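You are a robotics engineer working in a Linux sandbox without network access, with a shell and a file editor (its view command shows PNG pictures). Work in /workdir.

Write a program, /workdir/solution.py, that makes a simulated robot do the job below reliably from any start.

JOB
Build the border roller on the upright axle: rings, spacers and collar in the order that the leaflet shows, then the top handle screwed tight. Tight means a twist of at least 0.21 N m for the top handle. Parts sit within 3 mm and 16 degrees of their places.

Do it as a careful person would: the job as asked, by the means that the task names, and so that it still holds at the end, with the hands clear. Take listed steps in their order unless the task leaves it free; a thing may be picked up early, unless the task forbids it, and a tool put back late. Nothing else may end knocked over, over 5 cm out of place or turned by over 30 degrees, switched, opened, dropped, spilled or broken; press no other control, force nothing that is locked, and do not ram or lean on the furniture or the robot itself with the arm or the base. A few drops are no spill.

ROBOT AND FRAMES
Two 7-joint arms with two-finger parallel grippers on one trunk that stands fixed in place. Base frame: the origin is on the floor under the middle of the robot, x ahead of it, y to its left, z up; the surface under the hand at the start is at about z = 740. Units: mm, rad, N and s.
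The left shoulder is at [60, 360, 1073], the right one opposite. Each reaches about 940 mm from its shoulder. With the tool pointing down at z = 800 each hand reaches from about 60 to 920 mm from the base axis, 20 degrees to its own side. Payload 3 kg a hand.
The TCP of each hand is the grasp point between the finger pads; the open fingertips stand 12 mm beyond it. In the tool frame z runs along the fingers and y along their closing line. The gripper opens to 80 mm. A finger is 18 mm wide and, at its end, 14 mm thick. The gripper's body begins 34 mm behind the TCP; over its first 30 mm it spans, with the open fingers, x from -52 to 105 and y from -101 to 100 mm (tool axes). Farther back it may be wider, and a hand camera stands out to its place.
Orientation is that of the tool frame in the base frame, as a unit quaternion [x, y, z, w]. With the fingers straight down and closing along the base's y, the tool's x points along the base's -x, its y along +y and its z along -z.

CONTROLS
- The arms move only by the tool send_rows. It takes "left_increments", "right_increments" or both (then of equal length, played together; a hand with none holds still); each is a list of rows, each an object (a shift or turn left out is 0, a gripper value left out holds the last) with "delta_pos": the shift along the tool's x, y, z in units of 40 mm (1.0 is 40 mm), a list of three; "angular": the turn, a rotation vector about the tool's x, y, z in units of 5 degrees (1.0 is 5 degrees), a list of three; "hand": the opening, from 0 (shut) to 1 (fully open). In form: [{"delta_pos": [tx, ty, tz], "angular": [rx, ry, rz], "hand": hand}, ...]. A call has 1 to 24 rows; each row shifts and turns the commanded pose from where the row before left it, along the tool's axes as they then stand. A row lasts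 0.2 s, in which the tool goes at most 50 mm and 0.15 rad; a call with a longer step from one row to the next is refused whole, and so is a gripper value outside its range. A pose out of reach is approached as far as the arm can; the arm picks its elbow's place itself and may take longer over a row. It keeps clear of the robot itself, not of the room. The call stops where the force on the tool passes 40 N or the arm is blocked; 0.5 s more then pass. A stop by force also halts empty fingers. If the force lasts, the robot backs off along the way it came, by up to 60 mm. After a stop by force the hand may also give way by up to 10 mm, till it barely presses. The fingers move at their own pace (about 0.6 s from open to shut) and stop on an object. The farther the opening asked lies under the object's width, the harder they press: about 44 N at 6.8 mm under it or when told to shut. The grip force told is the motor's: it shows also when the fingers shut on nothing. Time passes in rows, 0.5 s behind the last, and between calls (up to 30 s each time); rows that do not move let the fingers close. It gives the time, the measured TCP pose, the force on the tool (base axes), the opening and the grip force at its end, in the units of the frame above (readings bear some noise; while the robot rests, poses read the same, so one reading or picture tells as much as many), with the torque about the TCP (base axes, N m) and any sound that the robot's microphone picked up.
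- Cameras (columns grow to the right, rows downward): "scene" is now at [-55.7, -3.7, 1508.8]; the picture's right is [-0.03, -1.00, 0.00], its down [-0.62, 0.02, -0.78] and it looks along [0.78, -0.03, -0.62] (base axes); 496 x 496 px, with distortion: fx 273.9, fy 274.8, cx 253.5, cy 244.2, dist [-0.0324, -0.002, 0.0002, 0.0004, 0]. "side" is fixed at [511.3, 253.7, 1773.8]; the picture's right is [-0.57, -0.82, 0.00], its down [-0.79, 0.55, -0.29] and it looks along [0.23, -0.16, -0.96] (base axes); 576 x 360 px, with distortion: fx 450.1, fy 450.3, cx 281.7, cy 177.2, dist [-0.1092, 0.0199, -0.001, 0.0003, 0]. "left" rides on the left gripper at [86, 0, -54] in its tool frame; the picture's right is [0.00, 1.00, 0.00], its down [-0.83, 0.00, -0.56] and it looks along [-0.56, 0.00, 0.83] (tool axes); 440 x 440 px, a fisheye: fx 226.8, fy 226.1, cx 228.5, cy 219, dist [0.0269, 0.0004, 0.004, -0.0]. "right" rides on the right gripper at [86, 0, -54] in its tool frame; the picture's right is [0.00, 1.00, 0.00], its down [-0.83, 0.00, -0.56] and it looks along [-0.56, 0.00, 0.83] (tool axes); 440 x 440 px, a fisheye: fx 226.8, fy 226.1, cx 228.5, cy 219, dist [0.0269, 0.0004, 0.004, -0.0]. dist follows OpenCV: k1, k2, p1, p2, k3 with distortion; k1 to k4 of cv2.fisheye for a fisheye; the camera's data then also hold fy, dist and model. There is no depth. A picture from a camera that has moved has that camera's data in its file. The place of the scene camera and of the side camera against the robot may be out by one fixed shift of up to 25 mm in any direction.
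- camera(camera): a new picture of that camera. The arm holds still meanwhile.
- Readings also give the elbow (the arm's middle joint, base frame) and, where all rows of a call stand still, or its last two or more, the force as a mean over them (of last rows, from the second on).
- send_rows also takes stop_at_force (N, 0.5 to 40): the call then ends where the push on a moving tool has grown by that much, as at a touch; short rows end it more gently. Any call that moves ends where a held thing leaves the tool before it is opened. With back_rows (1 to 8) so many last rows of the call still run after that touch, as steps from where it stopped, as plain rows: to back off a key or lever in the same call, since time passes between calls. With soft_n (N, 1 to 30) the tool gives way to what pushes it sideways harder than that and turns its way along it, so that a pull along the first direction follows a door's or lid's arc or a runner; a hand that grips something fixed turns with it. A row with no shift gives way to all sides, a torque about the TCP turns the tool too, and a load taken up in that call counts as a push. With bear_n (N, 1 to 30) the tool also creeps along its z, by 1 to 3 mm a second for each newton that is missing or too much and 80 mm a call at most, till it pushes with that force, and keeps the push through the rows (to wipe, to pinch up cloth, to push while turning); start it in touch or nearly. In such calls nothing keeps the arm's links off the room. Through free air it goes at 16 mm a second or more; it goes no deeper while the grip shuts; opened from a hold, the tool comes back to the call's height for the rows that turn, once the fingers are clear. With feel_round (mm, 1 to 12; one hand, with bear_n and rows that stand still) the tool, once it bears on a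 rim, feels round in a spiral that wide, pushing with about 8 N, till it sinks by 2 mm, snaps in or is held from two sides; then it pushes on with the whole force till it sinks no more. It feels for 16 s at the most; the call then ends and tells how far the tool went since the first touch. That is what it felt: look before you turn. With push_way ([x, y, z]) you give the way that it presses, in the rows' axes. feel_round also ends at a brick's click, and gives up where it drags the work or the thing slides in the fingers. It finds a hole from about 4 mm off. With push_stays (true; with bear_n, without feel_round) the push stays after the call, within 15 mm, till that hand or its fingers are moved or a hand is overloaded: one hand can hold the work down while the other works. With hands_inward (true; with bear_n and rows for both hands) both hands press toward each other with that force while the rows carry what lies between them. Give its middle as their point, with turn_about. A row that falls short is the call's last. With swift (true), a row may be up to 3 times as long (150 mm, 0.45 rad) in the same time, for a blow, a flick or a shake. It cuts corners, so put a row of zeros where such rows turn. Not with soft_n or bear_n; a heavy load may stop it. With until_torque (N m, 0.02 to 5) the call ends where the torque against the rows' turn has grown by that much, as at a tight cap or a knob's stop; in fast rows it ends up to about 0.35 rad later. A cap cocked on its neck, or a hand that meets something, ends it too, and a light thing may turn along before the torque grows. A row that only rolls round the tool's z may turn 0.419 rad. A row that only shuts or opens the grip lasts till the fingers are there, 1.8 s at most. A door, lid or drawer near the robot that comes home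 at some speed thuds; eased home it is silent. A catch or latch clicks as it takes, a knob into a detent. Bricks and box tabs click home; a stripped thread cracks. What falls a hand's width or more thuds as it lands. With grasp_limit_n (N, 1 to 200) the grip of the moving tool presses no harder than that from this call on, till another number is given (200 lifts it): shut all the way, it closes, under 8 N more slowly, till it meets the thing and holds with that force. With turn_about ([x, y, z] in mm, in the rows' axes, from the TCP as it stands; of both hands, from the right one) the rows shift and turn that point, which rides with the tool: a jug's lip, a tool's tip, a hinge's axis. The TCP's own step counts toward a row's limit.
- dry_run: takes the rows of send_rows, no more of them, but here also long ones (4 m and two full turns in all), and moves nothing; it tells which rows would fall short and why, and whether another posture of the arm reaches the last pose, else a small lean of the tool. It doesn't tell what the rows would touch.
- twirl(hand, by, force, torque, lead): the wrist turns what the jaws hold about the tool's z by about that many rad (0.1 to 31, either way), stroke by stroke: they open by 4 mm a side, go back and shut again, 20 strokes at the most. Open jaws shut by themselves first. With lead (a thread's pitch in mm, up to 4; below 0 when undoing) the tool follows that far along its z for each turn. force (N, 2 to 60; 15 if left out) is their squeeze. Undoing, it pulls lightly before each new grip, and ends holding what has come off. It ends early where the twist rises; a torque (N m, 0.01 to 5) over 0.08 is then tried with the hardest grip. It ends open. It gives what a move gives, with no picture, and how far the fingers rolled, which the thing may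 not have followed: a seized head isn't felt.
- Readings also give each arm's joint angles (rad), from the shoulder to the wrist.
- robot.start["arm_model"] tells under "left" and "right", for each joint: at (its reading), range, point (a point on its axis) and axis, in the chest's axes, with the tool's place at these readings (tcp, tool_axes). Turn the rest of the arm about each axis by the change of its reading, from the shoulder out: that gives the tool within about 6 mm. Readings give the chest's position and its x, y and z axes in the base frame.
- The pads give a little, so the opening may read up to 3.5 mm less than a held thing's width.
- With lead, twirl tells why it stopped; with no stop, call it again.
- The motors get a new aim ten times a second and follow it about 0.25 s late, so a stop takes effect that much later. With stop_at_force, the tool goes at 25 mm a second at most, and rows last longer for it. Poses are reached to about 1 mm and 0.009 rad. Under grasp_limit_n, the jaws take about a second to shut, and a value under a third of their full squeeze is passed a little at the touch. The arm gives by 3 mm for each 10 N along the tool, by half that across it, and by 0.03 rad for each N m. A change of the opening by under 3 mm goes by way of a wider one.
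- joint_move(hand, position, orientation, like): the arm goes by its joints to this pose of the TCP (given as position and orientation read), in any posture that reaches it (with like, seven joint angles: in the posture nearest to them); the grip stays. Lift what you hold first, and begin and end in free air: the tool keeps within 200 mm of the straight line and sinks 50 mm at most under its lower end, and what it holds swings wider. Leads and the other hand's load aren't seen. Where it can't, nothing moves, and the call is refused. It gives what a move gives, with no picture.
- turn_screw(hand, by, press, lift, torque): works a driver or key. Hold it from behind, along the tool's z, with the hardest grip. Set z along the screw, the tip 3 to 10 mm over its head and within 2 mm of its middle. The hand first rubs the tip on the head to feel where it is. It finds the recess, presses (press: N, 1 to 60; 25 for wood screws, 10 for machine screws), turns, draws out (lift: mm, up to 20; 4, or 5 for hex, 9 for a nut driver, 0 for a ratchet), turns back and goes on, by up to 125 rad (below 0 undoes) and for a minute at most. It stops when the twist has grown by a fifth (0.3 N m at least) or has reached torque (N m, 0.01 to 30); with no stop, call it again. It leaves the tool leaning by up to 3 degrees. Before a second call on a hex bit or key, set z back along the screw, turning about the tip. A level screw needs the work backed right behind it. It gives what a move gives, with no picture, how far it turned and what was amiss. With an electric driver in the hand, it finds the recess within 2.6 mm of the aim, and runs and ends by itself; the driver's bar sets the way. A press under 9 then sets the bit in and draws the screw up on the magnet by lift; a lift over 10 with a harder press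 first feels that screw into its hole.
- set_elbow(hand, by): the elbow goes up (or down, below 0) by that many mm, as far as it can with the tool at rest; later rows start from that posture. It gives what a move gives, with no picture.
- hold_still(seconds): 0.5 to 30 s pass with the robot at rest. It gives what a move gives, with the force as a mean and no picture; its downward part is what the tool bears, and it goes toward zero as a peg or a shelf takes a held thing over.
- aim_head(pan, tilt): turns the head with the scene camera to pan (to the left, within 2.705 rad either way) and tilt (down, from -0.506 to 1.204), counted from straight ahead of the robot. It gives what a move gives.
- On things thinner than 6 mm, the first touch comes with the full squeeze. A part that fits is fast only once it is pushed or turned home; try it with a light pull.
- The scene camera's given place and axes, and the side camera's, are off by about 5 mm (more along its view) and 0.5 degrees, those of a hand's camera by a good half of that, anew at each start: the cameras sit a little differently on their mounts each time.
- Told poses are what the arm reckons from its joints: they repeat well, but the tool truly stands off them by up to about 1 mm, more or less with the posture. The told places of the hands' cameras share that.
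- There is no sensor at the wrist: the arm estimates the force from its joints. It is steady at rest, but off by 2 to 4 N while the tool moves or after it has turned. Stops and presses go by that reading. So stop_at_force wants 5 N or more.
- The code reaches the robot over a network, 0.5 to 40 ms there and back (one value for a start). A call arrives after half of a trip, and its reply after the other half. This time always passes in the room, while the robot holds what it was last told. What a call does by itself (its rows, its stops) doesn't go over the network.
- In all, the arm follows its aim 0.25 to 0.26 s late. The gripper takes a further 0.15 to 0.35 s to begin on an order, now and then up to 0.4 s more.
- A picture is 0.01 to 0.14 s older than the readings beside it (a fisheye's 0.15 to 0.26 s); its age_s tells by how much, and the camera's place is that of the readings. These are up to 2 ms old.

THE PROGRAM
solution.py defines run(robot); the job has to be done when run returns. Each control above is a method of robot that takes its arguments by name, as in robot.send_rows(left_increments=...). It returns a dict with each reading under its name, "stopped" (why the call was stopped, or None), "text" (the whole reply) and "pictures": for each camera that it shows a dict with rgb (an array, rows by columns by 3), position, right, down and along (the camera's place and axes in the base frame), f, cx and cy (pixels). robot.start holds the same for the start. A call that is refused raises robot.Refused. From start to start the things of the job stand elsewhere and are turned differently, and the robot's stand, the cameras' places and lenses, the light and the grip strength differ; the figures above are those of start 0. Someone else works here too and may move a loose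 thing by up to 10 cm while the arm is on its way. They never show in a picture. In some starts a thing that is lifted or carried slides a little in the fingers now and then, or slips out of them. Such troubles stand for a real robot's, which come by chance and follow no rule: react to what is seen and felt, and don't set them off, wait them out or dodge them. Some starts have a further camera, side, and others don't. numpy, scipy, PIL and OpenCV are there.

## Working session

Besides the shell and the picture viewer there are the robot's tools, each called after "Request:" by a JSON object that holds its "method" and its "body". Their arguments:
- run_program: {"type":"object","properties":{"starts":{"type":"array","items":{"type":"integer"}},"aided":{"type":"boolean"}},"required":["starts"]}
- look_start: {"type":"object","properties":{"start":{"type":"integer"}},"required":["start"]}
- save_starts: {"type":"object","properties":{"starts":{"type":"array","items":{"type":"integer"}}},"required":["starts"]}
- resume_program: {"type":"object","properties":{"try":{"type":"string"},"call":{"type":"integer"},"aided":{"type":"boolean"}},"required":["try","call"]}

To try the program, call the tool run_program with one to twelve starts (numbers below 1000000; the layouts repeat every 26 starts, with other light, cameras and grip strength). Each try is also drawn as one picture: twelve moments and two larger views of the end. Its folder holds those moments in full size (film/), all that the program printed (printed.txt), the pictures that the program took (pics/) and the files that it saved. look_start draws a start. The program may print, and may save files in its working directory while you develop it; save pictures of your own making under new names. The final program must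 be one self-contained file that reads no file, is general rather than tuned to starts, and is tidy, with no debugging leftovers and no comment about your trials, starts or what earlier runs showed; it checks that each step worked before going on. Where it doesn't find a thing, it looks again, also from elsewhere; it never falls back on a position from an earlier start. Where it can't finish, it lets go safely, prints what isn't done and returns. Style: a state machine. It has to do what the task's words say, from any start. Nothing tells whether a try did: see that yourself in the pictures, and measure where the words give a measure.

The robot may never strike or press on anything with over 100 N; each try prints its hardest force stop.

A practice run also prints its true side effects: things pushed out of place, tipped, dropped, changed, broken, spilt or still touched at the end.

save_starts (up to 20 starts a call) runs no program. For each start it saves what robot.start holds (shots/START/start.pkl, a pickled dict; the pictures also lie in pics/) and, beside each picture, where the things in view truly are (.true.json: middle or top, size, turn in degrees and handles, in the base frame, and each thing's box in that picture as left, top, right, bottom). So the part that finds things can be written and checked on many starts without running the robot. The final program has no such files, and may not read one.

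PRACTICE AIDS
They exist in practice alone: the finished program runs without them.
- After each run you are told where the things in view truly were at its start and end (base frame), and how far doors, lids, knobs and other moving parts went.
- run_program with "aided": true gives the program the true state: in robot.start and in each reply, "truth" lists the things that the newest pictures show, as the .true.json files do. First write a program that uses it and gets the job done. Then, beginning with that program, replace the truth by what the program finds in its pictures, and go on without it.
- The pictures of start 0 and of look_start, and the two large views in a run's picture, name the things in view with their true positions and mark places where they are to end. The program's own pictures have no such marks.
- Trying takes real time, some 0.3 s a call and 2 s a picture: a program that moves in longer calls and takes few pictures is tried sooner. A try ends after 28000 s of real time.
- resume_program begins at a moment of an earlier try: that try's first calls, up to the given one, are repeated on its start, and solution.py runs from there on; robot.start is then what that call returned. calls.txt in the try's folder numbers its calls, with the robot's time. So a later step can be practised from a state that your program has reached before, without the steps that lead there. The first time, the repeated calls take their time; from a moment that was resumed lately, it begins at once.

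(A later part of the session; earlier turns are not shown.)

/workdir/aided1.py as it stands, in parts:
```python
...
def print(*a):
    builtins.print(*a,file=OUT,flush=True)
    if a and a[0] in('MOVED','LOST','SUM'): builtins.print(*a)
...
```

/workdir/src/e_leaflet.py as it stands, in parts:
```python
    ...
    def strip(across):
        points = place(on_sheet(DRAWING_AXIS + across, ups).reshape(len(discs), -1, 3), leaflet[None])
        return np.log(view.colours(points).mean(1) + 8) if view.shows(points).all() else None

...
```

```bash
cd /workdir && cat src/g_table.py
```

```text
# ---------------------------------------------------------------- what lies where, and how to take it

class Part(namedtuple('Part', 'kind pose trust')):
    """A loose part, and how sure its sighting was."""

    @property
    def fallen(self):
        return np.hypot(*self.pose[4:]) > 14 * DEGREE

    @property
    def way(self):
        """The direction in which its axis tips."""
        return np.arctan2(-self.pose[4], self.pose[5])

    @property
    def middle(self):
        return self.point(self.kind.height / 2)

    def point(self, depth):
        """The point of its axis that lies so far behind its upper face."""
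        return place(-depth * UP[None], self.pose[None])[0, 0]

    def seen(self, view, reach):
        """The part as a view shows it within reach of where it was, with the fit for its trust."""
        if self.fallen:
            found = fit_fallen(view, self.kind, self.middle, reach, [(self.way, np.hypot(*self.pose[4:]), 0.0)])
        elif self.kind == HANDLE:
            found = fit_handle(view, self.pose, reach)
        else:
            found = fit_disc(view, self.kind, self.pose, reach)
        return Part(self.kind, *found)

    def posts(self):
        radius = self.kind.radius
        if not self.fallen:
            return [(*self.pose[:2], radius, self.pose[2])]
        middles = [self.point(depth) for depth in (12, 33, 54)] if self.kind == HANDLE else [self.middle]
        return [(x, y, radius + 2, z + radius) for x, y, z in middles]


def apart(a, b):
    return np.hypot(a[0] - b[0], a[1] - b[1])


def part_at(parts, point):
    return min((part for part in parts if apart(part.middle, point) < 22),
               key=lambda part: apart(part.middle, point), default=None)


class Table:
    """What the pictures have shown of the holder, the leaflet and the loose parts, and what is on the axle."""

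    def __init__(self):
        self.holder, self.leaflet, self.parts, self.stack = None, None, [], []
        self.misses = []

    @property
    def stack_top(self):
        return FLANGE_Z + sum(kind.height for kind in self.stack)

    def fixtures(self):
        """The holder and its axle as posts."""
        if self.holder is None:
            return []
        feet = np.array([[24, 24, 0], [24, -24, 0], [-24, 24, 0], [-24, -24, 0], [0, 47, 0], [0, -47, 0]])
        return ([(x, y, 17, TABLE_Z + 10) for x, y, _ in place(feet, self.holder[None])[0]]
                + [(*self.holder[:2], radius, top) for radius, top in
                   ((38, TABLE_Z + 8), (33, TABLE_Z + 52), (26, self.stack_top), (8, TIP_Z))])

    def obstacles(self, without=None):
        posts = [post for part in self.parts if part is not without for post in part.posts()]
        return Obstacles(self.fixtures() + posts, self.leaflet)

    def loose(self, kind):
        """The parts of a kind, the surest first."""
        return sorted((part for part in self.parts if part.kind == kind), key=lambda part: -part.trust)

    def misses_at(self, part):
        """The stances that have failed to get a part where it lies now."""
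        return [stance for place_then, stance in self.misses if apart(place_then, part.middle) < 15]

    def remove(self, gone):
        self.parts = [part for part in self.parts if part is not gone]

    def sightings(self, view, sought):
        """The upright parts that a view shows, and fallen ones of the kind sought, without mere lookalikes."""
        def sight(point, posts, leaflet=None):
            """How much room the line of sight to a point has."""
            return Obstacles(posts, leaflet).gap(np.linspace(point[:3], view.eye, 60))

        def is_open(point):
            return on_table(point) and sight(point, self.fixtures() + handle_posts, self.leaflet) > 3

        upright = [Part(kind, pose, merit) for merit, kind, pose in spot_discs(view) + spot_handle(view)
                   if merit > 0.36 and on_table(pose) and sight(pose, self.fixtures(), self.leaflet) > 5]
        discs = [part for part in upright if part.kind != HANDLE]
        seen = [part for part in upright if part.kind == HANDLE
                and all(disc.trust < 0.52 or sight(disc.pose, part.posts()) > -6 for disc in discs)][:1]
        seen += [disc for disc in discs if all(sight(disc.pose, part.posts()) > 1 for part in seen)]
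        if sought is None:
            return seen
        handle_posts = [post for part in seen + self.parts if part.kind == HANDLE != sought for post in part.posts()]
        for merit, kind, pose in spot_fallen(view, sought, is_open):
            part = Part(kind, pose, merit)
            rivals = [other for other in seen if apart(other.middle, part.middle) < max(18, 0.6 * kind.height)]
            if merit > 0.32 and is_open(part.middle) and all(rival.trust < min(merit, 0.53) for rival in rivals):
                if not part.fallen:
                    part = part._replace(pose=pose_at(*pose[:3]))
                seen = [other for other in seen if not any(other is rival for rival in rivals)] + [part]
        return seen

    def in_plain_view(self, view, part):
        others = [post for post in self.obstacles(part).posts if post[3] > TABLE_Z + 30]
        rim = part.middle + circle(part.kind.radius + 5, 0, 8)[:, 0]
        return (apart(part.middle, view.eye) < 0.8 * (view.eye[2] - part.middle[2]) and view.shows(rim).all()
                and Obstacles(others, self.leaflet).gap(np.linspace(rim, view.eye, 40).reshape(-1, 3)) > 3)

    def note(self, view, sought=None):
        """Bring the list of loose parts up to date with a view."""
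        seen = [part._replace(trust=part.trust - np.linalg.norm(part.pose[:3] - view.eye) / 2000)
                for part in self.sightings(view, sought)]
        for old in list(self.parts):
            new = part_at(seen, old.middle)
            if new is None:
                if old.kind != HANDLE and (old.kind == sought or not old.fallen) and self.in_plain_view(view, old):
                    self.remove(old)
            elif new.trust > old.trust - 0.1 or self.in_plain_view(view, new) and new.kind == old.kind:
                self.remove(old)
            elif new.kind == old.kind or new.kind != sought:
                seen = [part for part in seen if part is not new]
        self.parts += seen


def jaw_opening(kind):
    return 2 * (HANDLE_FLAT + 2 if kind == HANDLE else kind.radius) + 14


def grasp_stance(part, heading, lean):
    """The stance nearest a heading that takes a part: across its axis, by its flats, or low on its rim."""
    lowest = TABLE_Z + 2.2 + 9 * abs(np.sin(lean)) + 12 * np.cos(lean)
    if part.fallen:
        x, y, z = part.point(20 if part.kind == HANDLE else part.kind.height / 2)
        return stance_at([x, y, max(z, lowest)], heading + wrap(part.way - heading, np.pi), lean)
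    if part.kind == HANDLE:
        return stance_at(part.point(16), heading + wrap(part.pose[3] + SIXTH / 2 - heading, SIXTH), lean)
    ahead = 9 * np.cos(lean) - 12 * np.sin(lean) - 5 * np.cos(2 * lean)
    return stance_at(part.point(part.kind.height) + ahead * heading_vector(heading) + (lowest - TABLE_Z) * UP, heading, lean)


def grasp_cost(table, part, side, stance):
    """How awkward a grasp is; infinite where the arm can't take it or would touch something else."""
    fingers, hand = table.obstacles(part).room(side, stance, jaw_opening(part.kind))
    if fingers < 1.5 or hand < 3:
        return np.inf
    return posture(side, stance)[0] + 3 * np.exp((2 - fingers) / 4) + 3 * np.exp((4 - hand) / 6)


Plan = namedtuple('Plan', 'cost side stance pull', defaults=[None])


def cheapest(options, cost, missed=()):
    """The best of some plans by their own and a further `cost`, shunning stances like the `missed`; or None.

    The further cost is slow to work out, and never less than the strain of the arm's posture.
    """
    def own_cost(plan):
        return plan.cost + sum(6 * np.exp(-(np.hypot(*(plan.stance - stance)[3:]) / 0.3) ** 2) for stance in missed)

    best = Plan(np.inf, None, None)
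    for least, plan in sorted(((own_cost(plan) + posture(plan.side, plan.stance)[0], plan) for plan in options),
                              key=lambda option: option[0]):
        if least >= best.cost:
            break
        best = min(best, plan._replace(cost=own_cost(plan) + cost(plan)), key=lambda plan: plan.cost)
    return best if best.cost < np.inf else None


def plan_grasp(table, part):
    """The best grasp of a part, or None."""
    def bother(stance):
        """More lean lets a disc down the axle farther; a lying handle needs a lean that can stand it up."""
        lean = stance[4] / DEGREE
        if part.fallen and part.kind == HANDLE:
            upright = Hold(HANDLE, part.pose, stance).lean / DEGREE
            return min(max(-42 - upright, upright - 72, 0) / 3, 8)
        if part.fallen or part.kind == HANDLE:
            return ((lean - 20) / 15) ** 2
        return ((lean - 30) / 15) ** 2 + max(0.0, falls[stance[4]] - 65) / 6

    leans = np.arange(-25 if part.fallen else 10, 51 if part.fallen else 46, 5) * DEGREE
    twists = np.arange(-60, 330, 180 if part.fallen else 60 if part.kind == HANDLE else 6) * DEGREE
    falls, options = {}, []
    for lean in leans:
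        stance = grasp_stance(part, 0.0, lean)
        falls[lean] = lowest_over_axle(lean, part.pose[0] - stance[0]) - stance[2] + TABLE_Z - table.stack_top
        for side, twist in itertools.product(SHOULDER, twists):
            stance = grasp_stance(part, bearing(side, part.pose) + MIRROR[side] * twist, lean)
            crossing = max(0.0, -MIRROR[side] * stance[1] - 60) / 40
            options.append(Plan(bother(stance) + 2 * (twist > 2) + crossing, side, stance))
    return cheapest(options, lambda plan: grasp_cost(table, part, plan.side, plan.stance), table.misses_at(part))


def plan_drag(table, part):
    """Where a fingertip of the open hand can press on a part to pull it to a freer place, or None."""
    obstacles, options = table.obstacles(part), []
    top = np.array([*part.middle[:2], max(post[3] for post in part.posts())])

    def freedom(pull):
        way = np.array([*top[:2], TABLE_Z]) + np.linspace(0.2, 1, 5)[:, None] * pull
        reach = min(apart(way[-1], shoulder) for shoulder in SHOULDER.values())
        astray = max(reach - 810, 0) + max(FREE_XS[0] - way[-1, 0], 0) + max(abs(way[-1, 1]) - FREE_YS[1], 0)
        return sum(min(obstacles.gap(point[None]), 70) for point in way) - 8 * astray

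    def cost(plan):
        way = [plan.stance + share * plan.pull for share in (0, 0.5, 1)]
        room = np.min([obstacles.room(plan.side, stance, 80) for stance in (raised(plan.stance, 70), *way)])
        return max(posture(plan.side, stance)[0] for stance in way) + 3 * np.exp((4 - room) / 6) if room > 3 else np.inf

    pull = np.append(max((55 * heading_vector(k * np.pi / 12) for k in range(24)), key=freedom), [0, 0])
    for side, twist, lean, finger, inset in itertools.product(
            SHOULDER, np.arange(-60, 330, 10) * DEGREE, np.arange(20, 61, 10) * DEGREE, (-47, 47), range(2 - part.fallen)):
        heading = bearing(side, top) + MIRROR[side] * twist
        press = top - inset * (part.kind.radius - 6) * heading_vector(bearing(side, top))
        stance = stance_at(press - tool_axes(heading, lean) @ [-9, finger, 12], heading, lean)
        options.append(Plan(20 + 2 * inset + 2 * (twist > 2), side, stance, pull))
    return cheapest(options, cost, table.misses_at(part))


def plan_fetch(table, part):
    """A grasp of a part; a drag where there is none or after every second miss; None once all that has failed."""
    misses = len(table.misses_at(part))
    if misses >= 9:
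        return None
    first, second = (plan_drag, plan_grasp) if misses % 3 == 2 else (plan_grasp, plan_drag)
    return first(table, part) or second(table, part)


def plan_set_down(table, side, hold, start):
    """A stance that sets a held part on a free spot: upright if it can, else so that it can be next time."""
    obstacles, options = table.obstacles(), []
    spots = [np.array([x, MIRROR[side] * y, TABLE_Z]) for x in np.linspace(*FREE_XS, 6) for y in np.linspace(*FREE_YS, 8)]
    spots = sorted(spots, key=lambda spot: apart(spot, start) - 6 * min(obstacles.gap(spot[None]), 80))[:12]
    for lean, twist in itertools.product(np.arange(-45, 76, 5) * DEGREE, np.arange(0, 211, 30) * DEGREE):
        tilt = lean - hold.lean
        if hold.kind != HANDLE:
            extra = (wrap(tilt, np.pi) / 0.4) ** 2
        elif abs(tilt) < 12 * DEGREE:
            extra = (tilt / 0.15) ** 2
        else:
            extra = 15 + ((abs(tilt) - np.pi / 2) / 0.15) ** 2 + 10 * (1 - np.sign(tilt) * np.cos(twist))
        for rank, spot in enumerate(spots if extra < 22 else []):
            heading = bearing(side, spot) + MIRROR[side] * twist
            depth = -np.vstack([hold.rims(), finger_skin(0)]) @ tool_axes(heading, lean)[2]
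            stance = stance_at(spot + depth.max() * UP, heading, lean)
            options.append(Plan(extra + rank / 6 + 2 * (twist > 2), side, stance))

    def cost(plan):
        fingers, hand = obstacles.room(side, plan.stance, jaw_opening(hold.kind))
        load = obstacles.gap(plan.stance[:3] + hold.rims() @ tool_axes(*plan.stance[3:]).T)
        return posture(side, plan.stance)[0] if min(fingers, load) > 12 and hand > 4 else np.inf

    return cheapest(options, cost)


class Hold:
    """How a part sits in a hand: its foot in the tool frame, the lean that sets it upright, and its twist."""

    def __init__(self, kind, pose, stance):
        axes = tool_axes(*stance[3:])
        self.kind, self.twist = kind, pose[3] - stance[3]
        self.foot = (place(-kind.height * UP[None], pose[None])[0, 0] - stance[:3]) @ axes
        self.lean = stance[4] - pose[4:] @ axes[:2, 1]

    def foot_at(self, stance):
        return stance[:3] + tool_axes(*stance[3:]) @ self.foot

    def pose_at(self, stance):
        tilt = (stance[4] - self.lean) * tool_axes(*stance[3:])[:, 1]
        top = self.foot_at(stance) + Rotation.from_rotvec(tilt).apply(self.kind.height * UP)
        return np.array([*top, stance[3] + self.twist, *tilt[:2]])

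    def stance_for(self, foot, heading):
        return stance_at(foot - tool_axes(heading, self.lean) @ self.foot, heading, self.lean)

    def rims(self):
        """Points round both ends, in the tool frame."""
        rims = np.vstack([circle(self.kind.radius, z, 24)[:, 0] for z in (0, self.kind.height)])
        return self.foot + rims @ tool_axes(0, self.lean)

    def seen(self, view, stance):
        """The hold as a view shows it, and how well that fits."""
        pose, fit = fit_held(view, self.kind, self.pose_at(stance), tool_axes(*stance[3:])[:, 1])
        if self.kind != HANDLE:
            pose[3] = bore_yaw(view, pose)
        hold = Hold(self.kind, pose, stance)
        hold.twist = self.twist + wrap(hold.twist - self.twist, SIXTH)
        if abs(hold.lean - self.lean) < 4 * DEGREE:
            hold.lean = self.lean
        return hold, fit
```

```bash
cd /workdir && cat src/h_job.py; cat devtail.py
```

```text
# ---------------------------------------------------------------- the job

# Stances of the left hand that look over its half of the table; the right hand's are their mirror images.
LOOKOUTS = np.array([(720, 300, 1030, 0, 34), (830, 280, 1020, 0, 45), (740, 110, 1030, -20, 34),
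                     (670, 170, 1030, -15, 12), (820, 110, 1030, -18, 45), (690, 420, 1030, 5, 15),
                     (850, 420, 1020, 5, 45), (740, 560, 1030, 20, 30)]) * [1, 1, 1, DEGREE, DEGREE]
PARKING = np.array([740, 400, 1020, 0, 20 * DEGREE])
# The handle sinks by SOCKET before its thread takes; from there it is about 25 strokes of a sixth turn home.
SOCKET, FEWEST_STROKES, MOST_STROKES = 9.0, 16, 42
SCREWING_LEAN, SCREWING_GRIP = 20 * DEGREE, 32


def for_side(arm, stance):
    return stance * [1, arm.mirror, 1, arm.mirror, 1]


class Job:
    """The state machine: each state is a method that returns the next one, or None at the end."""

    def __init__(self, robot):
        self.robot, self.arms = robot, {side: Arm(robot, side) for side in SHOULDER}
        self.arm, self.table = None, Table()
        self.order = self.target = self.grasp = self.pull = self.hold = self.tip = self.heading = None
        self.last_seen, self.lookouts_left, self.strokes = None, [], 0
        self.visits, self.trouble = Counter(), None

    def run(self):
        state = self.survey
        while state is not None:
            try:
                state = state()
            except self.robot.Refused as refusal:
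                state = None if state == self.give_up else self.fail(f'the robot refused a call ({refusal})')

    # ---- helpers

    @property
    def kind(self):
        """The kind of part that goes on next."""
        return (self.order + [HANDLE])[len(self.table.stack)]

    def fail(self, trouble):
        self.trouble = trouble
        return self.give_up

    def again(self, step, limit):
        """Count a try of a step for the present part, and tell whether it is still within the limit."""
        self.visits[step, len(self.table.stack)] += 1
        return self.visits[step, len(self.table.stack)] <= limit

    def use(self, side):
        """Work with one arm, the other out of its way."""
        if self.arm is not None and self.arm.side != side:
            self.go(for_side(self.arm, PARKING))
        self.arm = self.arms[side]

    def go(self, stance, opening=None):
        return self.arm.travel(stance, self.table.obstacles(), opening=opening)

    def look_from(self, side, stance):
        self.use(side)
        self.go(stance, 80)
        return self.arm.look()

    def lookouts(self, first, last):
        return [(side, for_side(arm, stance)) for side, arm in self.arms.items() for stance in LOOKOUTS[first:last]]

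    def holding(self):
        across = 2 * (HANDLE_FLAT if self.kind == HANDLE else self.kind.radius)
        return -4 < self.arm.width - across < (4.5 if self.kind == HANDLE else 1.5)

    def facing_axle(self):
        return bearing(self.arm.side, self.tip) + self.arm.mirror * 10 * DEGREE

    # ---- finding things

    def survey(self):
        """Find the leaflet, the holder and the loose parts, from more places if need be."""
        table, views = self.table, []
        for first, last in ((0, 3), (3, 5), (5, 7)):
            views += [self.look_from(side, stance) for side, stance in self.lookouts(first, last)]
            (leaflet, leaflet_fit), (holder, holder_fit) = find_leaflet(views), find_holder(views)
            if leaflet_fit > 0.4 and holder_fit > 0.4:
                table.leaflet, table.holder, table.parts = leaflet, holder, []
                self.tip = pose_at(*holder[:2], TIP_Z, holder[3] + np.pi / 2)
                for view in views:
                    table.note(view)
                if all(len(table.loose(kind)) >= kind.count for kind in (*DISCS, HANDLE)):
                    break
        if table.holder is None:
            return self.fail('the leaflet or the holder was not found')
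        return self.read

    def read(self):
        """Read the order of the parts off the leaflet's drawing, from close by."""
        leaflet, obstacles = self.table.leaflet, self.table.obstacles()
        drawing = place(on_sheet(DRAWING_AXIS, 0.0)[None], leaflet[None])[0, 0]
        for distance, lean, side in itertools.product((190, 240, 290, 150), (55, 45), SHOULDER):
            point = drawing - distance * heading_vector(leaflet[3]) + 290 * UP
            stance = stance_at(point, leaflet[3], lean * DEGREE)
            if (posture(side, stance)[0] < 3 and min(obstacles.room(side, stance, 80)) > 20
                    and apart(point, SHOULDER[side]) > 600 and MIRROR[side] * point[1] > -40):
                self.order = read_order(self.look_from(side, stance), leaflet)
                if self.order:
                    return self.choose
        for side, stance in self.lookouts(0, 7):
            self.order = read_order(self.look_from(side, stance), leaflet)
            if self.order:
                return self.choose
        return self.fail('the leaflet could not be read')

    def search(self):
        """Look for the next part from one more place, the places near where it was last seen first."""
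        if not self.lookouts_left:
            if not self.again('search', 3):
                return self.fail(f'no {self.kind.name} was found where a hand can take it')
            near = self.tip if self.last_seen is None else self.last_seen
            self.lookouts_left = sorted(self.lookouts(0, None), key=lambda lookout: (
                MIRROR[lookout[0]] * near[1] < 0, apart(lookout[1], near)))
        self.table.note(self.look_from(*self.lookouts_left.pop(0)), self.kind)
        return self.choose

    # ---- taking a part

    def choose(self):
        """Choose the next part and how to get it; of two alike, first the one that is harder to take."""
        table = self.table
        wanted = (self.order + [HANDLE])[len(table.stack):].count(self.kind)
        plans = [(plan, part) for part in table.loose(self.kind) if (plan := plan_fetch(table, part))]
        if not plans:
            return self.search
        if not self.again('fetch', 30):
            return self.fail(f'the {self.kind.name} could not be taken')
        (_, side, self.grasp, self.pull), self.target = max(plans[:wanted], key=lambda option: option[0].cost)
        self.use(side)
        return self.hover if self.pull is None else self.drag

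    def look_closely(self, opening):
        """Look at the target and its neighbours from just above; the part as it shows there, or None."""
        arm, over = self.arm, raised(self.grasp, 70)
        if apart(arm.stance, over) < 30 and np.abs(arm.stance - over)[3:].max() < 0.3 and arm.stance[2] < over[2] + 30:
            arm.move(over, opening=opening)
        else:
            self.go(over, opening)
        undisturbed, self.last_seen = self.last_seen is None and not self.target.fallen, self.target.middle
        self.table.remove(self.target)
        self.table.note(arm.look(), None if undisturbed else self.kind)
        part = part_at(self.table.loose(self.kind), self.target.middle)
        return part if part and part.fallen == self.target.fallen else None

    def hover(self):
        """Make sure from close by that the part lies as thought, and that the grasp has room."""
        self.target = self.look_closely(jaw_opening(self.kind))
        if self.target is None:
            return self.choose
        planned, self.grasp = self.grasp, grasp_stance(self.target, *self.grasp[3:])
        if apart(self.grasp, planned) > 12 or abs(self.grasp[3] - planned[3]) > 0.6:
            return self.choose
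        return self.pick if grasp_cost(self.table, self.target, self.arm.side, self.grasp) < np.inf else self.choose

    def drag(self):
        """Pull a part that can't be taken where it lies to a freer place, under a fingertip."""
        arm, part = self.arm, self.look_closely(80)
        if part is None or apart(part.middle, self.target.middle) > 3:
            return self.choose
        arm.move(raised(self.grasp, 25), 20.0)
        arm.feel(raised(self.grasp, -6), 2.0, 5.0)
        arm.move(raised(arm.stance, -2), touching=True)
        arm.move(arm.stance + self.pull, 4.0, touching=True, stop_at_force=15)
        arm.rise_to(self.grasp[2] + 70)
        self.table.misses.append((part.middle, self.grasp))
        self.table.remove(part)
        return self.recover

    def pick(self):
        """Go down round the part, making sure on the way that it still lies there, and grip it."""
        arm, part = self.arm, self.target
        arm.move(raised(self.grasp, 45))
        for height, step, leeway in ((22, 4.0, 4.0), (0, 3.0, 2.5)):
            arm.feel(raised(self.grasp, height), step)
            if arm.actual()[2] > self.grasp[2] + height + 2.5:
                return self.back_off
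            if height or not part.fallen:
                view, expected = arm.look(), part
                part = part.seen(view, 6.0)
                if part.trust < 0.36 - 0.1 * part.fallen or apart(part.middle, expected.middle) > leeway + 2 * part.fallen:
                    return self.back_off
                self.grasp = grasp_stance(part, *self.grasp[3:])
        if self.kind != HANDLE:
            part.pose[3] = bore_yaw(view, part.pose)
        arm.grip(0)
        if not self.holding():
            arm.grip(jaw_opening(self.kind))
            return self.back_off
        self.hold = Hold(self.kind, part.pose, arm.actual())
        self.hold.foot[1] = 0.0
        self.table.remove(self.target)
        return self.set_down if self.target.fallen else self.carry

    def back_off(self):
        """The part wasn't as it had looked: go back up and look again."""
        self.table.misses.append((self.target.middle, self.grasp))
        self.arm.rise_to(self.grasp[2] + 70)
        self.look_closely(jaw_opening(self.kind))
        return self.choose

    def put_on_table(self):
        arm, hold = self.arm, self.hold
        plan = plan_set_down(self.table, arm.side, hold, arm.stance)
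        stance = self.grasp if plan is None else plan.stance
        arm.travel(raised(stance, 25), self.table.obstacles(), TABLE_Z + 110, hold.rims())
        if self.holding():
            arm.feel(raised(stance, -6), 2.0, 5.0)
            arm.grip(jaw_opening(self.kind))
            arm.rise_to(stance[2] + 70)

    def set_down(self):
        """Put a part that had fallen over or is badly held upright on the table, to take it anew."""
        self.put_on_table()
        return self.recover

    def recover(self):
        """The part has left the fingers: look for it on the axle and on the table."""
        self.hold, self.last_seen, self.lookouts_left = None, self.arm.stance, []
        self.arm.grip(jaw_opening(self.kind), grasp_limit_n=200)
        if apart(self.arm.stance, self.tip) < 30:
            if self.kind == HANDLE and self.grip_handle_on_tip():
                return self.screw
            if self.kind != HANDLE and self.height_on_axle()[1] > 0.5:
                return self.inspect
        above = raised(self.arm.stance, TIP_Z + 70 - self.arm.stance[2])
        self.table.note(self.look_from(self.arm.side, above), self.kind)
        return self.choose

    # ---- putting a disc on the axle

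    def aiming_stance(self, further=0.0):
        """Where the camera looks down on the tip past the held part, the part's flats set to the shaft's."""
        hold, facing = self.hold, self.facing_axle()
        if self.kind == HANDLE:
            self.heading = facing + SIXTH / 2
        else:
            self.heading = facing + wrap(self.tip[3] - hold.twist - facing, SIXTH)
        back = max(86 * np.cos(hold.lean) - 54 * np.sin(hold.lean), self.kind.radius + 14) + further
        return hold.stance_for(self.tip[:3] + 13 * UP - back * heading_vector(self.heading), self.heading)

    def carry(self):
        """Carry the part low over the table, and up beside the axle."""
        floor = self.hold.stance_for((TABLE_Z + 55) * UP, 0.0)[2]
        self.arm.travel(self.aiming_stance(), self.table.obstacles(), floor, self.hold.rims())
        return self.aim if self.holding() else self.recover

    def aim(self):
        """See in one picture how the part sits in the fingers and where the tip is."""
        if not self.again('aim', 9):
            return self.fail(f'the {self.kind.name} would not go on the axle')
        for further in (0, 8, 16, 4):
            stance = self.aiming_stance(further)
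            if np.abs((stance - self.arm.stance) * [1, 1, 1, 30, 60]).max() > 3:
                self.arm.rise_to(stance[2])
                self.arm.move(stance, 15.0)
            view = self.arm.look()
            if not self.holding():
                return self.recover
            (hold, fit), (tip, tip_fit) = self.hold.seen(view, self.arm.actual()), fit_tip(view, self.tip)
            if fit > 0.27:
                swung, self.hold = hold.lean != self.hold.lean, hold
                if not 5 * DEGREE < hold.lean < 52 * DEGREE:
                    break
                if tip_fit > 0.5 and not swung:
                    self.tip = tip
                    self.aiming_stance()
                    return self.seat if self.kind == HANDLE else self.thread
        return self.set_down

    def thread(self):
        """Lower the disc over the tip and down the shaft as far as the hand can go, and let it go there."""
        arm, hold = self.arm, self.hold
        over = hold.stance_for(self.tip[:3] + 13 * UP, self.heading)
        arm.move(over, 12.0)
        ahead = (self.tip[:3] - over[:3]) @ heading_vector(self.heading)
        lowest = max(hold.foot_at(over)[2] - over[2] + lowest_over_axle(hold.lean, ahead), self.table.stack_top - 2)
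        for turn in np.array([0, 7, -7, 14, -14, 21, -21, 28]) * DEGREE:
            if turn:
                arm.move(hold.stance_for(np.array([*self.tip[:2], HEX_END_Z + 4]), self.heading + turn), 4.0,
                         until_torque=0.4)
            arm.feel(hold.stance_for(np.array([*self.tip[:2], lowest]), self.heading + turn))
            foot = hold.foot_at(arm.actual())[2]
            if not self.holding():
                return self.recover
            if foot > TIP_Z - 9:
                break
            if foot < max(HEX_END_Z - 7, self.table.stack_top + 3):
                arm.grip(jaw_opening(self.kind))
                self.hold = None
                return self.inspect
        arm.feel(raised(arm.stance, over[2] - arm.stance[2]), force=10)
        return self.aim

    def height_on_axle(self):
        """How far above its place the next disc shows on the axle, seen aslant, and how well it fits."""
        facing, seat = self.facing_axle(), self.table.stack_top + self.kind.height
        self.arm.rise_to(TIP_Z + 20)
        self.arm.move(stance_at(self.tip[:3] + 5 * UP - 120 * heading_vector(facing), facing, 45 * DEGREE))
        height, fit = fit_threaded(self.arm.look(), self.kind, self.tip, seat - 5)
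        return height - seat, fit

    def inspect(self):
        """Make sure that the disc has slid all the way down, and push it down if it hasn't."""
        arm, (excess, fit) = self.arm, self.height_on_axle()
        if excess < 5 or fit < 0.3:
            self.table.stack.append(self.kind)
            self.last_seen, self.lookouts_left, self.table.misses = None, [], []
            return self.choose
        if not self.again('push', 3):
            return self.fail(f'the {self.kind.name} sticks on the axle')
        over = stance_at(self.tip[:3] + 30 * UP - 2 * heading_vector(self.facing_axle()), self.facing_axle(), 45 * DEGREE)
        arm.rise_to(over[2])
        arm.move(over, opening=19)
        lowest = max(lowest_over_axle(over[4], 2.0), self.table.stack_top + self.kind.height + 13)
        arm.feel(raised(over, lowest - over[2]), force=12)
        return self.inspect

    # ---- the handle

    def seat(self):
        """Lower the handle until the tip has sunk into it."""
        arm, over = self.arm, self.hold.stance_for(self.tip[:3] + 13 * UP, self.heading)
        arm.move(over, 12.0)
        arm.feel(raised(over, -28), 1.5, 5.0)
        view = arm.look()
        if not self.holding():
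            return self.recover
        hold, fit = self.hold.seen(view, arm.actual())
        foot = (hold if fit > 0.27 else self.hold).foot_at(arm.actual())
        if abs(foot[2] - (TIP_Z - SOCKET)) < 4.5:
            return self.screw
        arm.rise_to(over[2])
        return self.aim

    def seated_handle(self):
        return pose_at(*self.tip[:2], TIP_Z - SOCKET + HANDLE.height, self.heading + SIXTH / 2)

    def grip_handle_on_tip(self):
        """Take hold of the handle if it has landed on the tip, and tell whether it has."""
        arm = self.arm
        arm.rise_to(TIP_Z + 100)
        pose, fit = fit_handle(arm.look(), self.seated_handle(), 2.0)
        if fit < 0.4:
            return False
        stance = grasp_stance(Part(HANDLE, pose_at(*self.tip[:2], *pose[2:4]), fit), self.heading, SCREWING_LEAN)
        arm.move(raised(stance, 45))
        arm.feel(stance)
        arm.grip(0)
        self.heading = stance[3]
        return self.holding()

    def stroke(self, start, way):
        """From a stance, turn the handle by a sixth about the axle; tell whether it followed the fingers."""
        arm, flats = self.arm, 2 * HANDLE_FLAT
        for share in (1 / 3, 2 / 3, 1):
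            arm.move(start + way * share * np.array([0, 0, 1.5, SIXTH, 0]), touching=True, until_torque=0.6)
            if arm.width > flats + 0.8:
                return False
        return True

    def regrip(self, stance):
        self.arm.grip(38)
        self.arm.move(stance)
        self.arm.grip(0, grasp_limit_n=SCREWING_GRIP)

    def screw(self):
        """Turn the handle home. The grip is set so that its corners part the fingers once it is tight."""
        arm, self.hold = self.arm, None
        self.grasp = stance_at([*self.tip[:2], arm.stance[2]], self.heading, SCREWING_LEAN)
        self.stroke(arm.stance, -1)
        for self.strokes in range(1, MOST_STROKES):
            self.regrip(self.grasp)
            if not self.holding():
                return self.recover
            if not self.stroke(self.grasp, -1):
                return self.finish if self.strokes >= FEWEST_STROKES else self.unscrew
        return self.unscrew

    def unscrew(self):
        """Take off a handle that jams before it is home or never gets tight, to set it on anew."""
        arm, start = self.arm, self.grasp - [0, 0, 0, SIXTH, 0]
        if not self.again('unscrew', 2):
            return self.fail('the handle could not be screwed home')
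        arm.grip(0, grasp_limit_n=200)
        arm.move(self.grasp, touching=True)
        for _ in range(self.strokes + 2):
            self.regrip(start)
            self.stroke(start, 1)
        arm.grip(0, grasp_limit_n=200)
        hold = Hold(HANDLE, self.seated_handle(), arm.actual())
        if not arm.feel(raised(arm.stance, 25), 2.0, 10.0):
            return self.fail('the handle sticks on the axle')
        self.hold = hold
        return self.aim

    # ---- the end

    def withdraw(self):
        self.arm.grip(80, grasp_limit_n=200)
        self.arm.rise_to(TIP_Z + 100)
        self.go(for_side(self.arm, PARKING))

    def finish(self):
        self.table.stack.append(HANDLE)
        self.withdraw()
        print('Done: the roller is built and its handle is tight.')

    def give_up(self):
        """Tell what is left, let go safely and clear the hand away."""
        left = [kind.name for kind in ((self.order or list(DISCS)) + [HANDLE])[len(self.table.stack):]]
        print(f'Not done, as {self.trouble}. Still to fit: {", ".join(left) or "nothing"}.')
        if self.hold is not None and self.holding():
            self.put_on_table()
        if self.arm is not None:
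            self.withdraw()


def run(robot):
    Job(robot).run()


import pickle, traceback, time as _time
np.set_printoptions(precision=1, suppress=True, linewidth=220)
_OUT = open('out.txt', 'w')
_LOG, _JOB, _SUM = [], [], []
def note(*a):
    print(*a, file=_OUT, flush=True)
def _truth(r):
    t = r.get('truth') or []
    j = _JOB[0] if _JOB else None
    if not t or j is None or j.arm is None: return ''
    near = [o for o in t if apart(o['centre'], j.arm.stance) < 70 and 'axle' not in o['name'] and 'leaf' not in o['name']]
    near = sorted(near, key=lambda o: np.linalg.norm(o['centre'] - j.arm.stance[:3]))[:1]
    return [(o['name'][:9], o['centre'], o['yaw'], o['tilt']) for o in near]
class _Spy:
    def __init__(s, robot):
        s.robot, s.start, s.last, s.n, s.Refused = robot, robot.start, robot.start, 0, robot.Refused
    def __getattr__(s, name):
        def call(**k):
            r = getattr(s.robot, name)(**k); s.n += 1
            if name == 'camera':
                j = _JOB[0]
                _LOG.append((s.n, k['camera'], r['pictures'][k['camera']], {a: b for a, b in s.last.items() if a not in ('pictures', 'text', 'truth')}, r.get('truth'),
                             (_JOB[1], len(j.table.stack), j.tip, j.hold and dict(vars(j.hold), kind=j.hold.kind.name), j.target and (j.target.kind.name, j.target.pose))))
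                note(f'#{s.n} picture {len(_LOG)-1}', k['camera'], _truth(r))
            elif 'time_s' in r:
                s.last = r
                for side in SHOULDER:
                    if side + '_increments' in k or k.get('hand') == side:
                        R = Rotation.from_quat(r[side + '_orientation']).as_matrix()
                        note(f"#{s.n} t{r['time_s']} {side[0]} n{len(k.get(side+'_increments', []))}", np.array(r[side + '_position']), 'h%.0f l%.0f' % (np.degrees(np.arctan2(R[0, 1], -R[1, 1])), np.degrees(np.arctan2(R[2, 0], -R[2, 2]))),
                             'F', r[side + '_force'], 'Tz', r[side + '_wrist_torque'][2], 'w', r[side + '_gripper_width'], (r['stopped'] or '')[:70], r.get('heard') or '', _truth(r) if _JOB[1] == 'screw' else '')
                if r.get('heard'): _SUM.append('HEARD(%s)' % str(r['heard'])[:30])
            return r
        return call
def _fmt(v):
    if isinstance(v, Part): return 'part %s %s %.2f' % (v.middle, v.pose[3:] / DEGREE, v.trust)
    if isinstance(v, tuple): return ' '.join(_fmt(x) for x in v)
    if isinstance(v, Hold): return 'hold(foot %s lean %.1f twist %.1f)' % (v.foot, v.lean / DEGREE, v.twist / DEGREE % 60)
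    if isinstance(v, np.ndarray) and v.shape == (6,): return '%s %s' % (v[:3], v[3:] / DEGREE)
    if isinstance(v, float): return '%.2f' % v
    if isinstance(v, list): return ''.join(k.name[0] for k in v)
    return str(v)
def _trace(f):
    def g(*a, **k):
        r = f(*a, **k); note('   ', f.__name__, _fmt(r)); return r
    return g
for _n in ('find_leaflet', 'find_holder', 'read_order', 'fit_held', 'fit_tip', 'fit_threaded'):
    globals()[_n] = _trace(globals()[_n])
Hold.seen = _trace(Hold.seen); Part.seen = _trace(Part.seen)
def _state(name):
    f = getattr(Job, name)
    def g(self):
        _JOB[:] = self, name
        note('==', name, len(self.table.stack), self.order and len(self.table.stack) < 11 and self.kind.name)
        r = f(self)
        if name in ('survey', 'hover', 'search', 'recover', 'drag', 'back_off'): note('    parts', [(p.kind.name[:3], *np.round(p.middle[:2]).astype(int).tolist(), round(float(p.trust), 2), *(['tilt%d' % (np.hypot(*p.pose[4:]) / DEGREE)] * int(p.fallen))) for p in self.table.parts])
        usual = dict(survey='read', read='choose', choose='hover', hover='pick', pick='carry', carry='aim', aim='thread seat', thread='inspect', inspect='choose', seat='screw', screw='finish', finish='None')
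        nxt = getattr(r, 'state_name', 'None')
        if nxt not in usual.get(name, ''): _SUM.append(f'{len(self.table.stack)}:{name}>{nxt}')
        return r
    g.state_name = name
    setattr(Job, name, g)
for _n in [n for n, f in vars(Job).items() if callable(f) and n in 'survey read search choose hover pick set_down recover carry aim thread inspect seat screw finish give_up drag back_off unscrew'.split()]:
    _state(_n)
_run = run
def run(robot):
    try:
        _run(_Spy(robot))
    finally:
        pickle.dump(_LOG, open('log.pkl', 'wb'))
        note('cpu', _time.process_time()); print('ODD', ' '.join(k + ('x%d' % n if n > 1 else '') for k, n in Counter(s for s in _SUM if not s.endswith(('search>choose', 'recover>choose', 'set_down>recover', 'back_off>choose', 'choose>drag'))).items()))
```

```bash
cd /workdir && ls runs | tail -30; cat > t39.py <<'E'
import glob,re,collections,numpy as np
d=collections.defaultdict(list)
for f in sorted(glob.glob('runs/02[1-5]*/out.txt')):
    st=None
    for l in open(f):
        if l.startswith('=='): st=l.split(None,3)[1:]
        if 'fit_threaded' in l and st[0]=='inspect':
            h,ft=map(float,l.split()[1:3]); d[(int(st[1]),st[2].strip())].append((h,ft))
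for k in sorted(d):
    a=np.array(d[k]); print(k,len(a),'h',a[:,0].min(),np.median(a[:,0]),a[:,0].max(),'fit',np.sort(a[:,1])[:4],np.median(a[:,1]))
E
python t39.py; python -m pyflakes --version; python -m flake8 --version; python -m pylint --version; awk 'length>120{print FILENAME": "FNR": "length}' src/*.py
```

```text
021_start10
021_start20
021_start21
021_start23
021_start4
021_start9
022_start120
022_start121
022_start122
022_start123
022_start124
022_start125
022_start126
022_start127
022_start128
022_start129
023_start128
024_start104
024_start105
024_start106
024_start108
024_start112
024_start113
024_start116
024_start119
024_start128
024_start154
025_start130
025_start134
025_start154
(0, 'black ring') 29 h 825.0 828.0 830.0 fit [0.68 0.71 0.71 0.71] 0.73
(1, 'short brown spacer') 29 h 834.0 837.0 840.0 fit [0.5  0.53 0.54 0.54] 0.57
(2, 'blue ring') 29 h 847.0 848.0 852.0 fit [0.61 0.62 0.63 0.63] 0.65
(3, 'long white spacer') 28 h 861.0 864.0 867.0 fit [0.55 0.55 0.56 0.56] 0.615
(4, 'red ring') 27 h 874.0 875.0 878.0 fit [0.61 0.61 0.62 0.62] 0.63
(4, 'short brown spacer') 1 h 873.0 873.0 873.0 fit [0.57] 0.57
(5, 'long white spacer') 27 h 889.0 891.0 894.0 fit [0.49 0.5  0.5  0.51] 0.54
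(5, 'yellow ring') 1 h 886.0 886.0 886.0 fit [0.61] 0.61
(6, 'brass collar') 1 h 894.0 894.0 894.0 fit [0.56] 0.56
(6, 'green ring') 27 h 901.0 902.0 905.0 fit [0.58 0.58 0.59 0.6 ] 0.62
(7, 'short brown spacer') 27 h 909.0 912.0 914.0 fit [0.49 0.55 0.55 0.56] 0.59
(8, 'yellow ring') 27 h 922.0 923.0 926.0 fit [0.63 0.63 0.63 0.65] 0.69
(9, 'brass collar') 27 h 931.0 932.0 934.0 fit [0.55 0.58 0.58 0.58] 0.63
src/d_parts.py: 156: 122
src/d_parts.py: 222: 123
src/e_leaflet.py: 23: 122
src/f_arm.py: 40: 125
src/g_table.py: 149: 125
src/g_table.py: 223: 123
src/g_table.py: 243: 122
src/h_job.py: 188: 123
src/h_job.py: 319: 122
python3.13: No module named pyflakes
python3.13: No module named flake8
python3.13: No module named pylint
```

```bash
cd /workdir && grep -l "== inspect 4 short" runs/02*/out.txt; grep -h read_order runs/02*/out.txt | sort | uniq -c; f=$(grep -l "== inspect 4 short" runs/02*/out.txt | head -1); head -30 $f | cut -c1-200; cat e9.py
```

```text
runs/021_start20/out.txt
     31     read_order bsblrlgsyb
== survey 0 None
#1 t4.4 l n19 [ 700.2  269.7 1007.5] h90 l-0 F [-1.4, 0.5, 0.4] Tz -0.11 w 80.1   
#2 t8.6 l n18 [ 719.5  299.3 1030.3] h-0 l34 F [-0.5, 1.4, 0.0] Tz -0.21 w 80.1   
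#4 picture 0 left [('long spac', [660.0, 296.0, 747.0], -14.0, 0)]
#5 t11.5 l n5 [ 830.3  279.7 1019.5] h0 l45 F [-1.5, 1.1, -1.5] Tz -0.08 w 80.1   
#7 picture 1 left [('line patt', [826.0, 268.0, 746.0], -88.0, 0)]
#8 t14.7 l n7 [ 740.   110.5 1029.8] h-20 l34 F [-1.2, 1.4, -1.6] Tz -0.1 w 80.1   
#10 picture 2 left [('diamond p', [695.0, 104.0, 746.0], 27.0, 0)]
#11 t18.5 l n10 [ 740.1  400.4 1019.9] h0 l20 F [-1.8, 0.5, -0.3] Tz -0.07 w 80.1   
#12 t22.8 r n19 [ 699.7 -269.7 1006.7] h-98 l0 F [-0.3, 0.2, 0.0] Tz 0.13 w 80.1   
#13 t27.3 r n19 [ 719.4 -299.7 1029. ] h0 l34 F [-0.2, -0.2, -0.4] Tz 0.32 w 80.1   
#15 picture 3 right []
#16 t29.9 r n5 [ 830.  -281.  1018.8] h-0 l45 F [-1.0, -0.9, -0.3] Tz 0.34 w 80.1   
#18 picture 4 right [('top handl', [899.0, -273.0, 773.0], 105.0, 0)]
#19 t33.1 r n7 [ 740.  -109.4 1030.2] h20 l34 F [0.0, -1.4, 0.2] Tz 0.25 w 80.1   
#21 picture 5 right [('wave patt', [677.0, -114.0, 746.0], -58.0, 0)]
    find_leaflet [969.  104.5 740. ] [17.3  0.   0. ] 0.74
    find_holder [776.5  11.  740. ] [0. 0. 0.] 0.54
    parts [('lon', 660, 297, 0.57), ('sho', 819, 105, 0.45), ('top', 900, -275, 0.36), ('lon', 765, -189, 0.55), ('blu', 678, -114, 0.54), ('yel', 610, 206, 0.46), ('bla', 828, 266, 0.42), ('red', 805
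== read 0 None
#22 t42.2 r n10 [ 740.1 -400.8 1020.1] h-0 l20 F [0.5, -1.3, -0.4] Tz 0.04 w 80.1   
#23 t44.7 l n9 [ 756.8  148.4 1030.5] h17 l55 F [-0.6, 1.6, -1.2] Tz -0.16 w 80.1   
#25 picture 6 left []
    read_order bsblrlgsyb
== choose 0 black ring
== hover 0 black ring
#26 t48.9 l n10 [827.3 265.  828.1] h29 l40 F [-1.3, 1.3, 0.3] Tz -0.17 w 64.0   
#28 picture 7 left [('line patt', [826.0, 268.0, 746.0], -88.0, 0)]
    parts [('lon', 660, 297, 0.57), ('sho', 819, 105, 0.45), ('top', 900, -275, 0.36), ('lon', 765, -189, 0.55), ('blu', 678, -114, 0.54), ('yel', 610, 206, 0.46), ('red', 805, -277, 0.47), ('bra', 64
== pick 0 black ring


def run(robot):
    np.set_printoptions(precision=2, suppress=True, linewidth=200)
    r, l = Arm(robot, 'right'), Arm(robot, 'left')
    r.adopt(0.0); l.adopt(0.0)
    base = r.stance.copy()
    def show(tag):
        r.reading = robot.hold_still(seconds=0.6)
        print(tag, r.actual()[:3], (r.actual()[3:] / DEGREE).round(), 'F', r.told('force'), 'T', r.told('wrist_torque'))
    show('start')
    for z in (772, 768, 765, 762, 760):
        r.move(stance_at([886, -73, z], *base[3:]), 2.0, touching=True); show(z)
    l.move(stance_at([760, 330, 1000], -70 * DEGREE, 40 * DEGREE))
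    l.move(stance_at([800, 200, 900], -85 * DEGREE, 65 * DEGREE), 25.0)
    l.look(); robot.camera(camera='scene')
    l.move(stance_at([760, 330, 1000], -70 * DEGREE, 40 * DEGREE))
    for h, lean in ((-12, 35), (-20, 35), (-5, 30), (5, 35), (-12, 40), (-25, 40)):
        r.move(raised(r.stance, 800 - r.stance[2]), 10.0)
        r.move(stance_at([886, -73, 790], h * DEGREE, lean * DEGREE), 10.0)
        ok = r.feel(stance_at([886, -73, 758], h * DEGREE, lean * DEGREE), 1.5, 6.0)
        print(h, lean, ok, r.actual()[:3], (r.actual()[3:] / DEGREE).round(), str(r.reading['stopped'])[:20])
    r.rise_to(830)
```

```bash
cd /workdir && grep "^==" runs/021_start20/out.txt | cut -c1-60 | head -120 | tr '\n' ';'; cat runs/021_start20/printed.txt; cat e7.py
```

```text
== survey 0 None;== read 0 None;== choose 0 black ring;== hover 0 black ring;== pick 0 black ring;== carry 0 black ring;== recover 0 black ring;== choose 0 black ring;== drag 0 black ring;== recover 0 black ring;== choose 0 black ring;== hover 0 black ring;== pick 0 black ring;== carry 0 black ring;== aim 0 black ring;== thread 0 black ring;== inspect 0 black ring;== choose 1 short brown spacer;== hover 1 short brown spacer;== pick 1 short brown spacer;== carry 1 short brown spacer;== recover 1 short brown spacer;== choose 1 short brown spacer;== hover 1 short brown spacer;== pick 1 short brown spacer;== carry 1 short brown spacer;== aim 1 short brown spacer;== thread 1 short brown spacer;== inspect 1 short brown spacer;== choose 2 blue ring;== hover 2 blue ring;== pick 2 blue ring;== carry 2 blue ring;== recover 2 blue ring;== choose 2 blue ring;== hover 2 blue ring;== pick 2 blue ring;== set_down 2 blue ring;== recover 2 blue ring;== choose 2 blue ring;== hover 2 blue ring;== pick 2 blue ring;== carry 2 blue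 ring;== aim 2 blue ring;== thread 2 blue ring;== inspect 2 blue ring;== choose 3 long white spacer;== hover 3 long white spacer;== pick 3 long white spacer;== carry 3 long white spacer;== recover 3 long white spacer;== choose 3 long white spacer;== hover 3 long white spacer;== pick 3 long white spacer;== carry 3 long white spacer;== aim 3 long white spacer;== thread 3 long white spacer;== inspect 3 long white spacer;== choose 4 red ring;== hover 4 red ring;== pick 4 red ring;== carry 4 red ring;== recover 4 red ring;== choose 4 red ring;== search 4 red ring;== choose 4 red ring;== search 4 red ring;== choose 4 red ring;== search 4 red ring;== choose 4 red ring;== search 4 red ring;== choose 4 red ring;== search 4 red ring;== choose 4 red ring;== search 4 red ring;== choose 4 red ring;== search 4 red ring;== choose 4 red ring;== search 4 red ring;== choose 4 red ring;== search 4 red ring;== choose 4 red ring;== search 4 red ring;== choose 4 red ring;== search 4 red ring;== choose 4 red ring;== search 4 red ring;== choose 4 red ring;== search 4 red ring;== choose 4 red ring;== search 4 red ring;== choose 4 red ring;== search 4 red ring;== choose 4 red ring;== search 4 red ring;== choose 4 red ring;== search 4 red ring;== choose 4 red ring;== search 4 red ring;== choose 4 red ring;== search 4 red ring;== choose 4 red ring;== search 4 red ring;== choose 4 red ring;== search 4 red ring;== choose 4 red ring;== search 4 red ring;== choose 4 red ring;== search 4 red ring;== choose 4 red ring;== search 4 red ring;== choose 4 red ring;== search 4 red ring;== choose 4 red ring;== search 4 red ring;== choose 4 red ring;== search 4 red ring;== choose 4 red ring;== search 4 red ring;== choose 4 red ring;ODD drop HEARD(thud)x3 0:carry>recover 0:drag>recover 1:carry>recover 2:carry>recover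 2:pick>set_down 3:carry>recover 4:carry>recoverx3 4:choose>searchx147 FAIL(no red ring was found where a hand can take it) 4:hover>choosex4 FAIL(no long white spacer was found where a hand can take it) HEARD(thud, thud, thud) FAIL(no green ring was found where a hand can take it) 5:carry>recover 6:carry>recover 7:aim>set_down


_follow, _survey, _stroke, _fail = Arm.follow, Job.survey, Job.stroke, Job.fail
_E = dict(done=set())
def _tumble(J):
    T, rng, seen = J.table, _E['rng'], []
    for part in sorted(T.parts, key=lambda p: (p.kind == HANDLE, p.pose[1] < 0)):
        kind = part.kind; options = []
        if kind != HANDLE and (rng.random() < 0.5 or kind in seen): continue
        for side in SHOULDER:
            for tw in np.arange(-60, 330, 10) * DEGREE:
                st = grasp_stance(part, bearing(side, part.pose) + MIRROR[side] * tw, (45 if kind == HANDLE else -25) * DEGREE)
                options.append(Plan(0, side, st))
        plan = cheapest([o for o in options if MIRROR[o[1]] * o[2][1] > -60], lambda o: grasp_cost(T, part, o[1], o[2]))
        if plan is None or plan[0] > 8: continue
        side, st = plan[1:3]; lean = (-20 if kind == HANDLE else 62) * DEGREE; ob = T.obstacles(part)
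        for k in range(1500):
            spot = np.array([rng.uniform(640, 880), MIRROR[side] * rng.uniform(60, 380), max(760, 741 + kind.radius) + 15 * (kind == HANDLE)])
            s2 = stance_at(spot, bearing(side, spot) + MIRROR[side] * rng.uniform(-0.5, 3.3), lean)
            if ob.gap(spot[None] - [0, 0, 20]) > 60 and posture(side, s2)[0] < 3 and min(ob.room(side, s2, 70)) > 1: break
        else: continue
        seen.append(kind); J.use(side); arm = J.arm
        J.go(raised(st, 60), jaw_opening(kind)); part2 = part.seen(arm.look(), 8); st = grasp_stance(part2, *st[3:])
        arm.feel(st); arm.grip(0); hold = Hold(kind, part2.pose, arm.actual()); T.remove(part)
        arm.travel(raised(s2, 20), ob, 860, hold.rims()); arm.feel(s2, 2.0, 5.0); arm.grip(jaw_opening(kind)); arm.rise_to(850)
        T.note(arm.look(), kind); note('PUT', kind.name, s2[:3], s2[3] / DEGREE); _SUM.append('PUT(%s)' % kind.name[:3])
def survey(self):
    r = _survey(self); seed = int(abs(self.arms['left'].robot.start['left_position'][0]) * 10)
    _E.update(rng=np.random.default_rng(seed), mode='edge' if seed % 3 == 0 else 'drop'); _SUM.append(_E['mode'])
    if _E['mode'] == 'edge': _tumble(self)
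    return r
survey.state_name = 'survey'; Job.survey = survey
def follow(self, stances, *a, **k):
    if _JOB and _JOB[1] == 'carry' and _E['mode'] == 'drop' and len(stances) > 8:
        n = (len(_JOB[0].table.stack), len(_JOB[0].order))
        if n not in _E['done']:
            _E['done'].add(n); i = _E['rng'].integers(3, len(stances) - 1)
            if not _follow(self, stances[:i]): return False
            _follow(self, stances[i:i + 4], self.width + 12); note('DROP', _JOB[0].kind.name, self.stance[:3]); return False
    return _follow(self, stances, *a, **k)
Arm.follow = follow
def stroke(self, start, way):
    if _E['mode'] == 'edge' and self.strokes == 5 and way < 0 and 'jam' not in _E['done']:
        _E['done'].add('jam'); self.arm.move(start - [0, 0, 0.5, 0.35, 0], touching=True); return False
    return _stroke(self, start, way)
Job.stroke = stroke
_seat = Job.seat
def seat(self):
    if len(self.order) < 10: self.put_on_table(); return None
    return _seat(self)
seat.state_name = 'seat'; Job.seat = seat
def fail(self, trouble):
    _SUM.append('FAIL(%s)' % trouble); note('FAIL', trouble)
    if self.order and self.kind != HANDLE and not (self.hold and self.holding()):
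        self.order.pop(len(self.table.stack)); self.visits.clear(); self.lookouts_left = []; return self.choose
    return _fail(self, trouble)
Job.fail = fail
```

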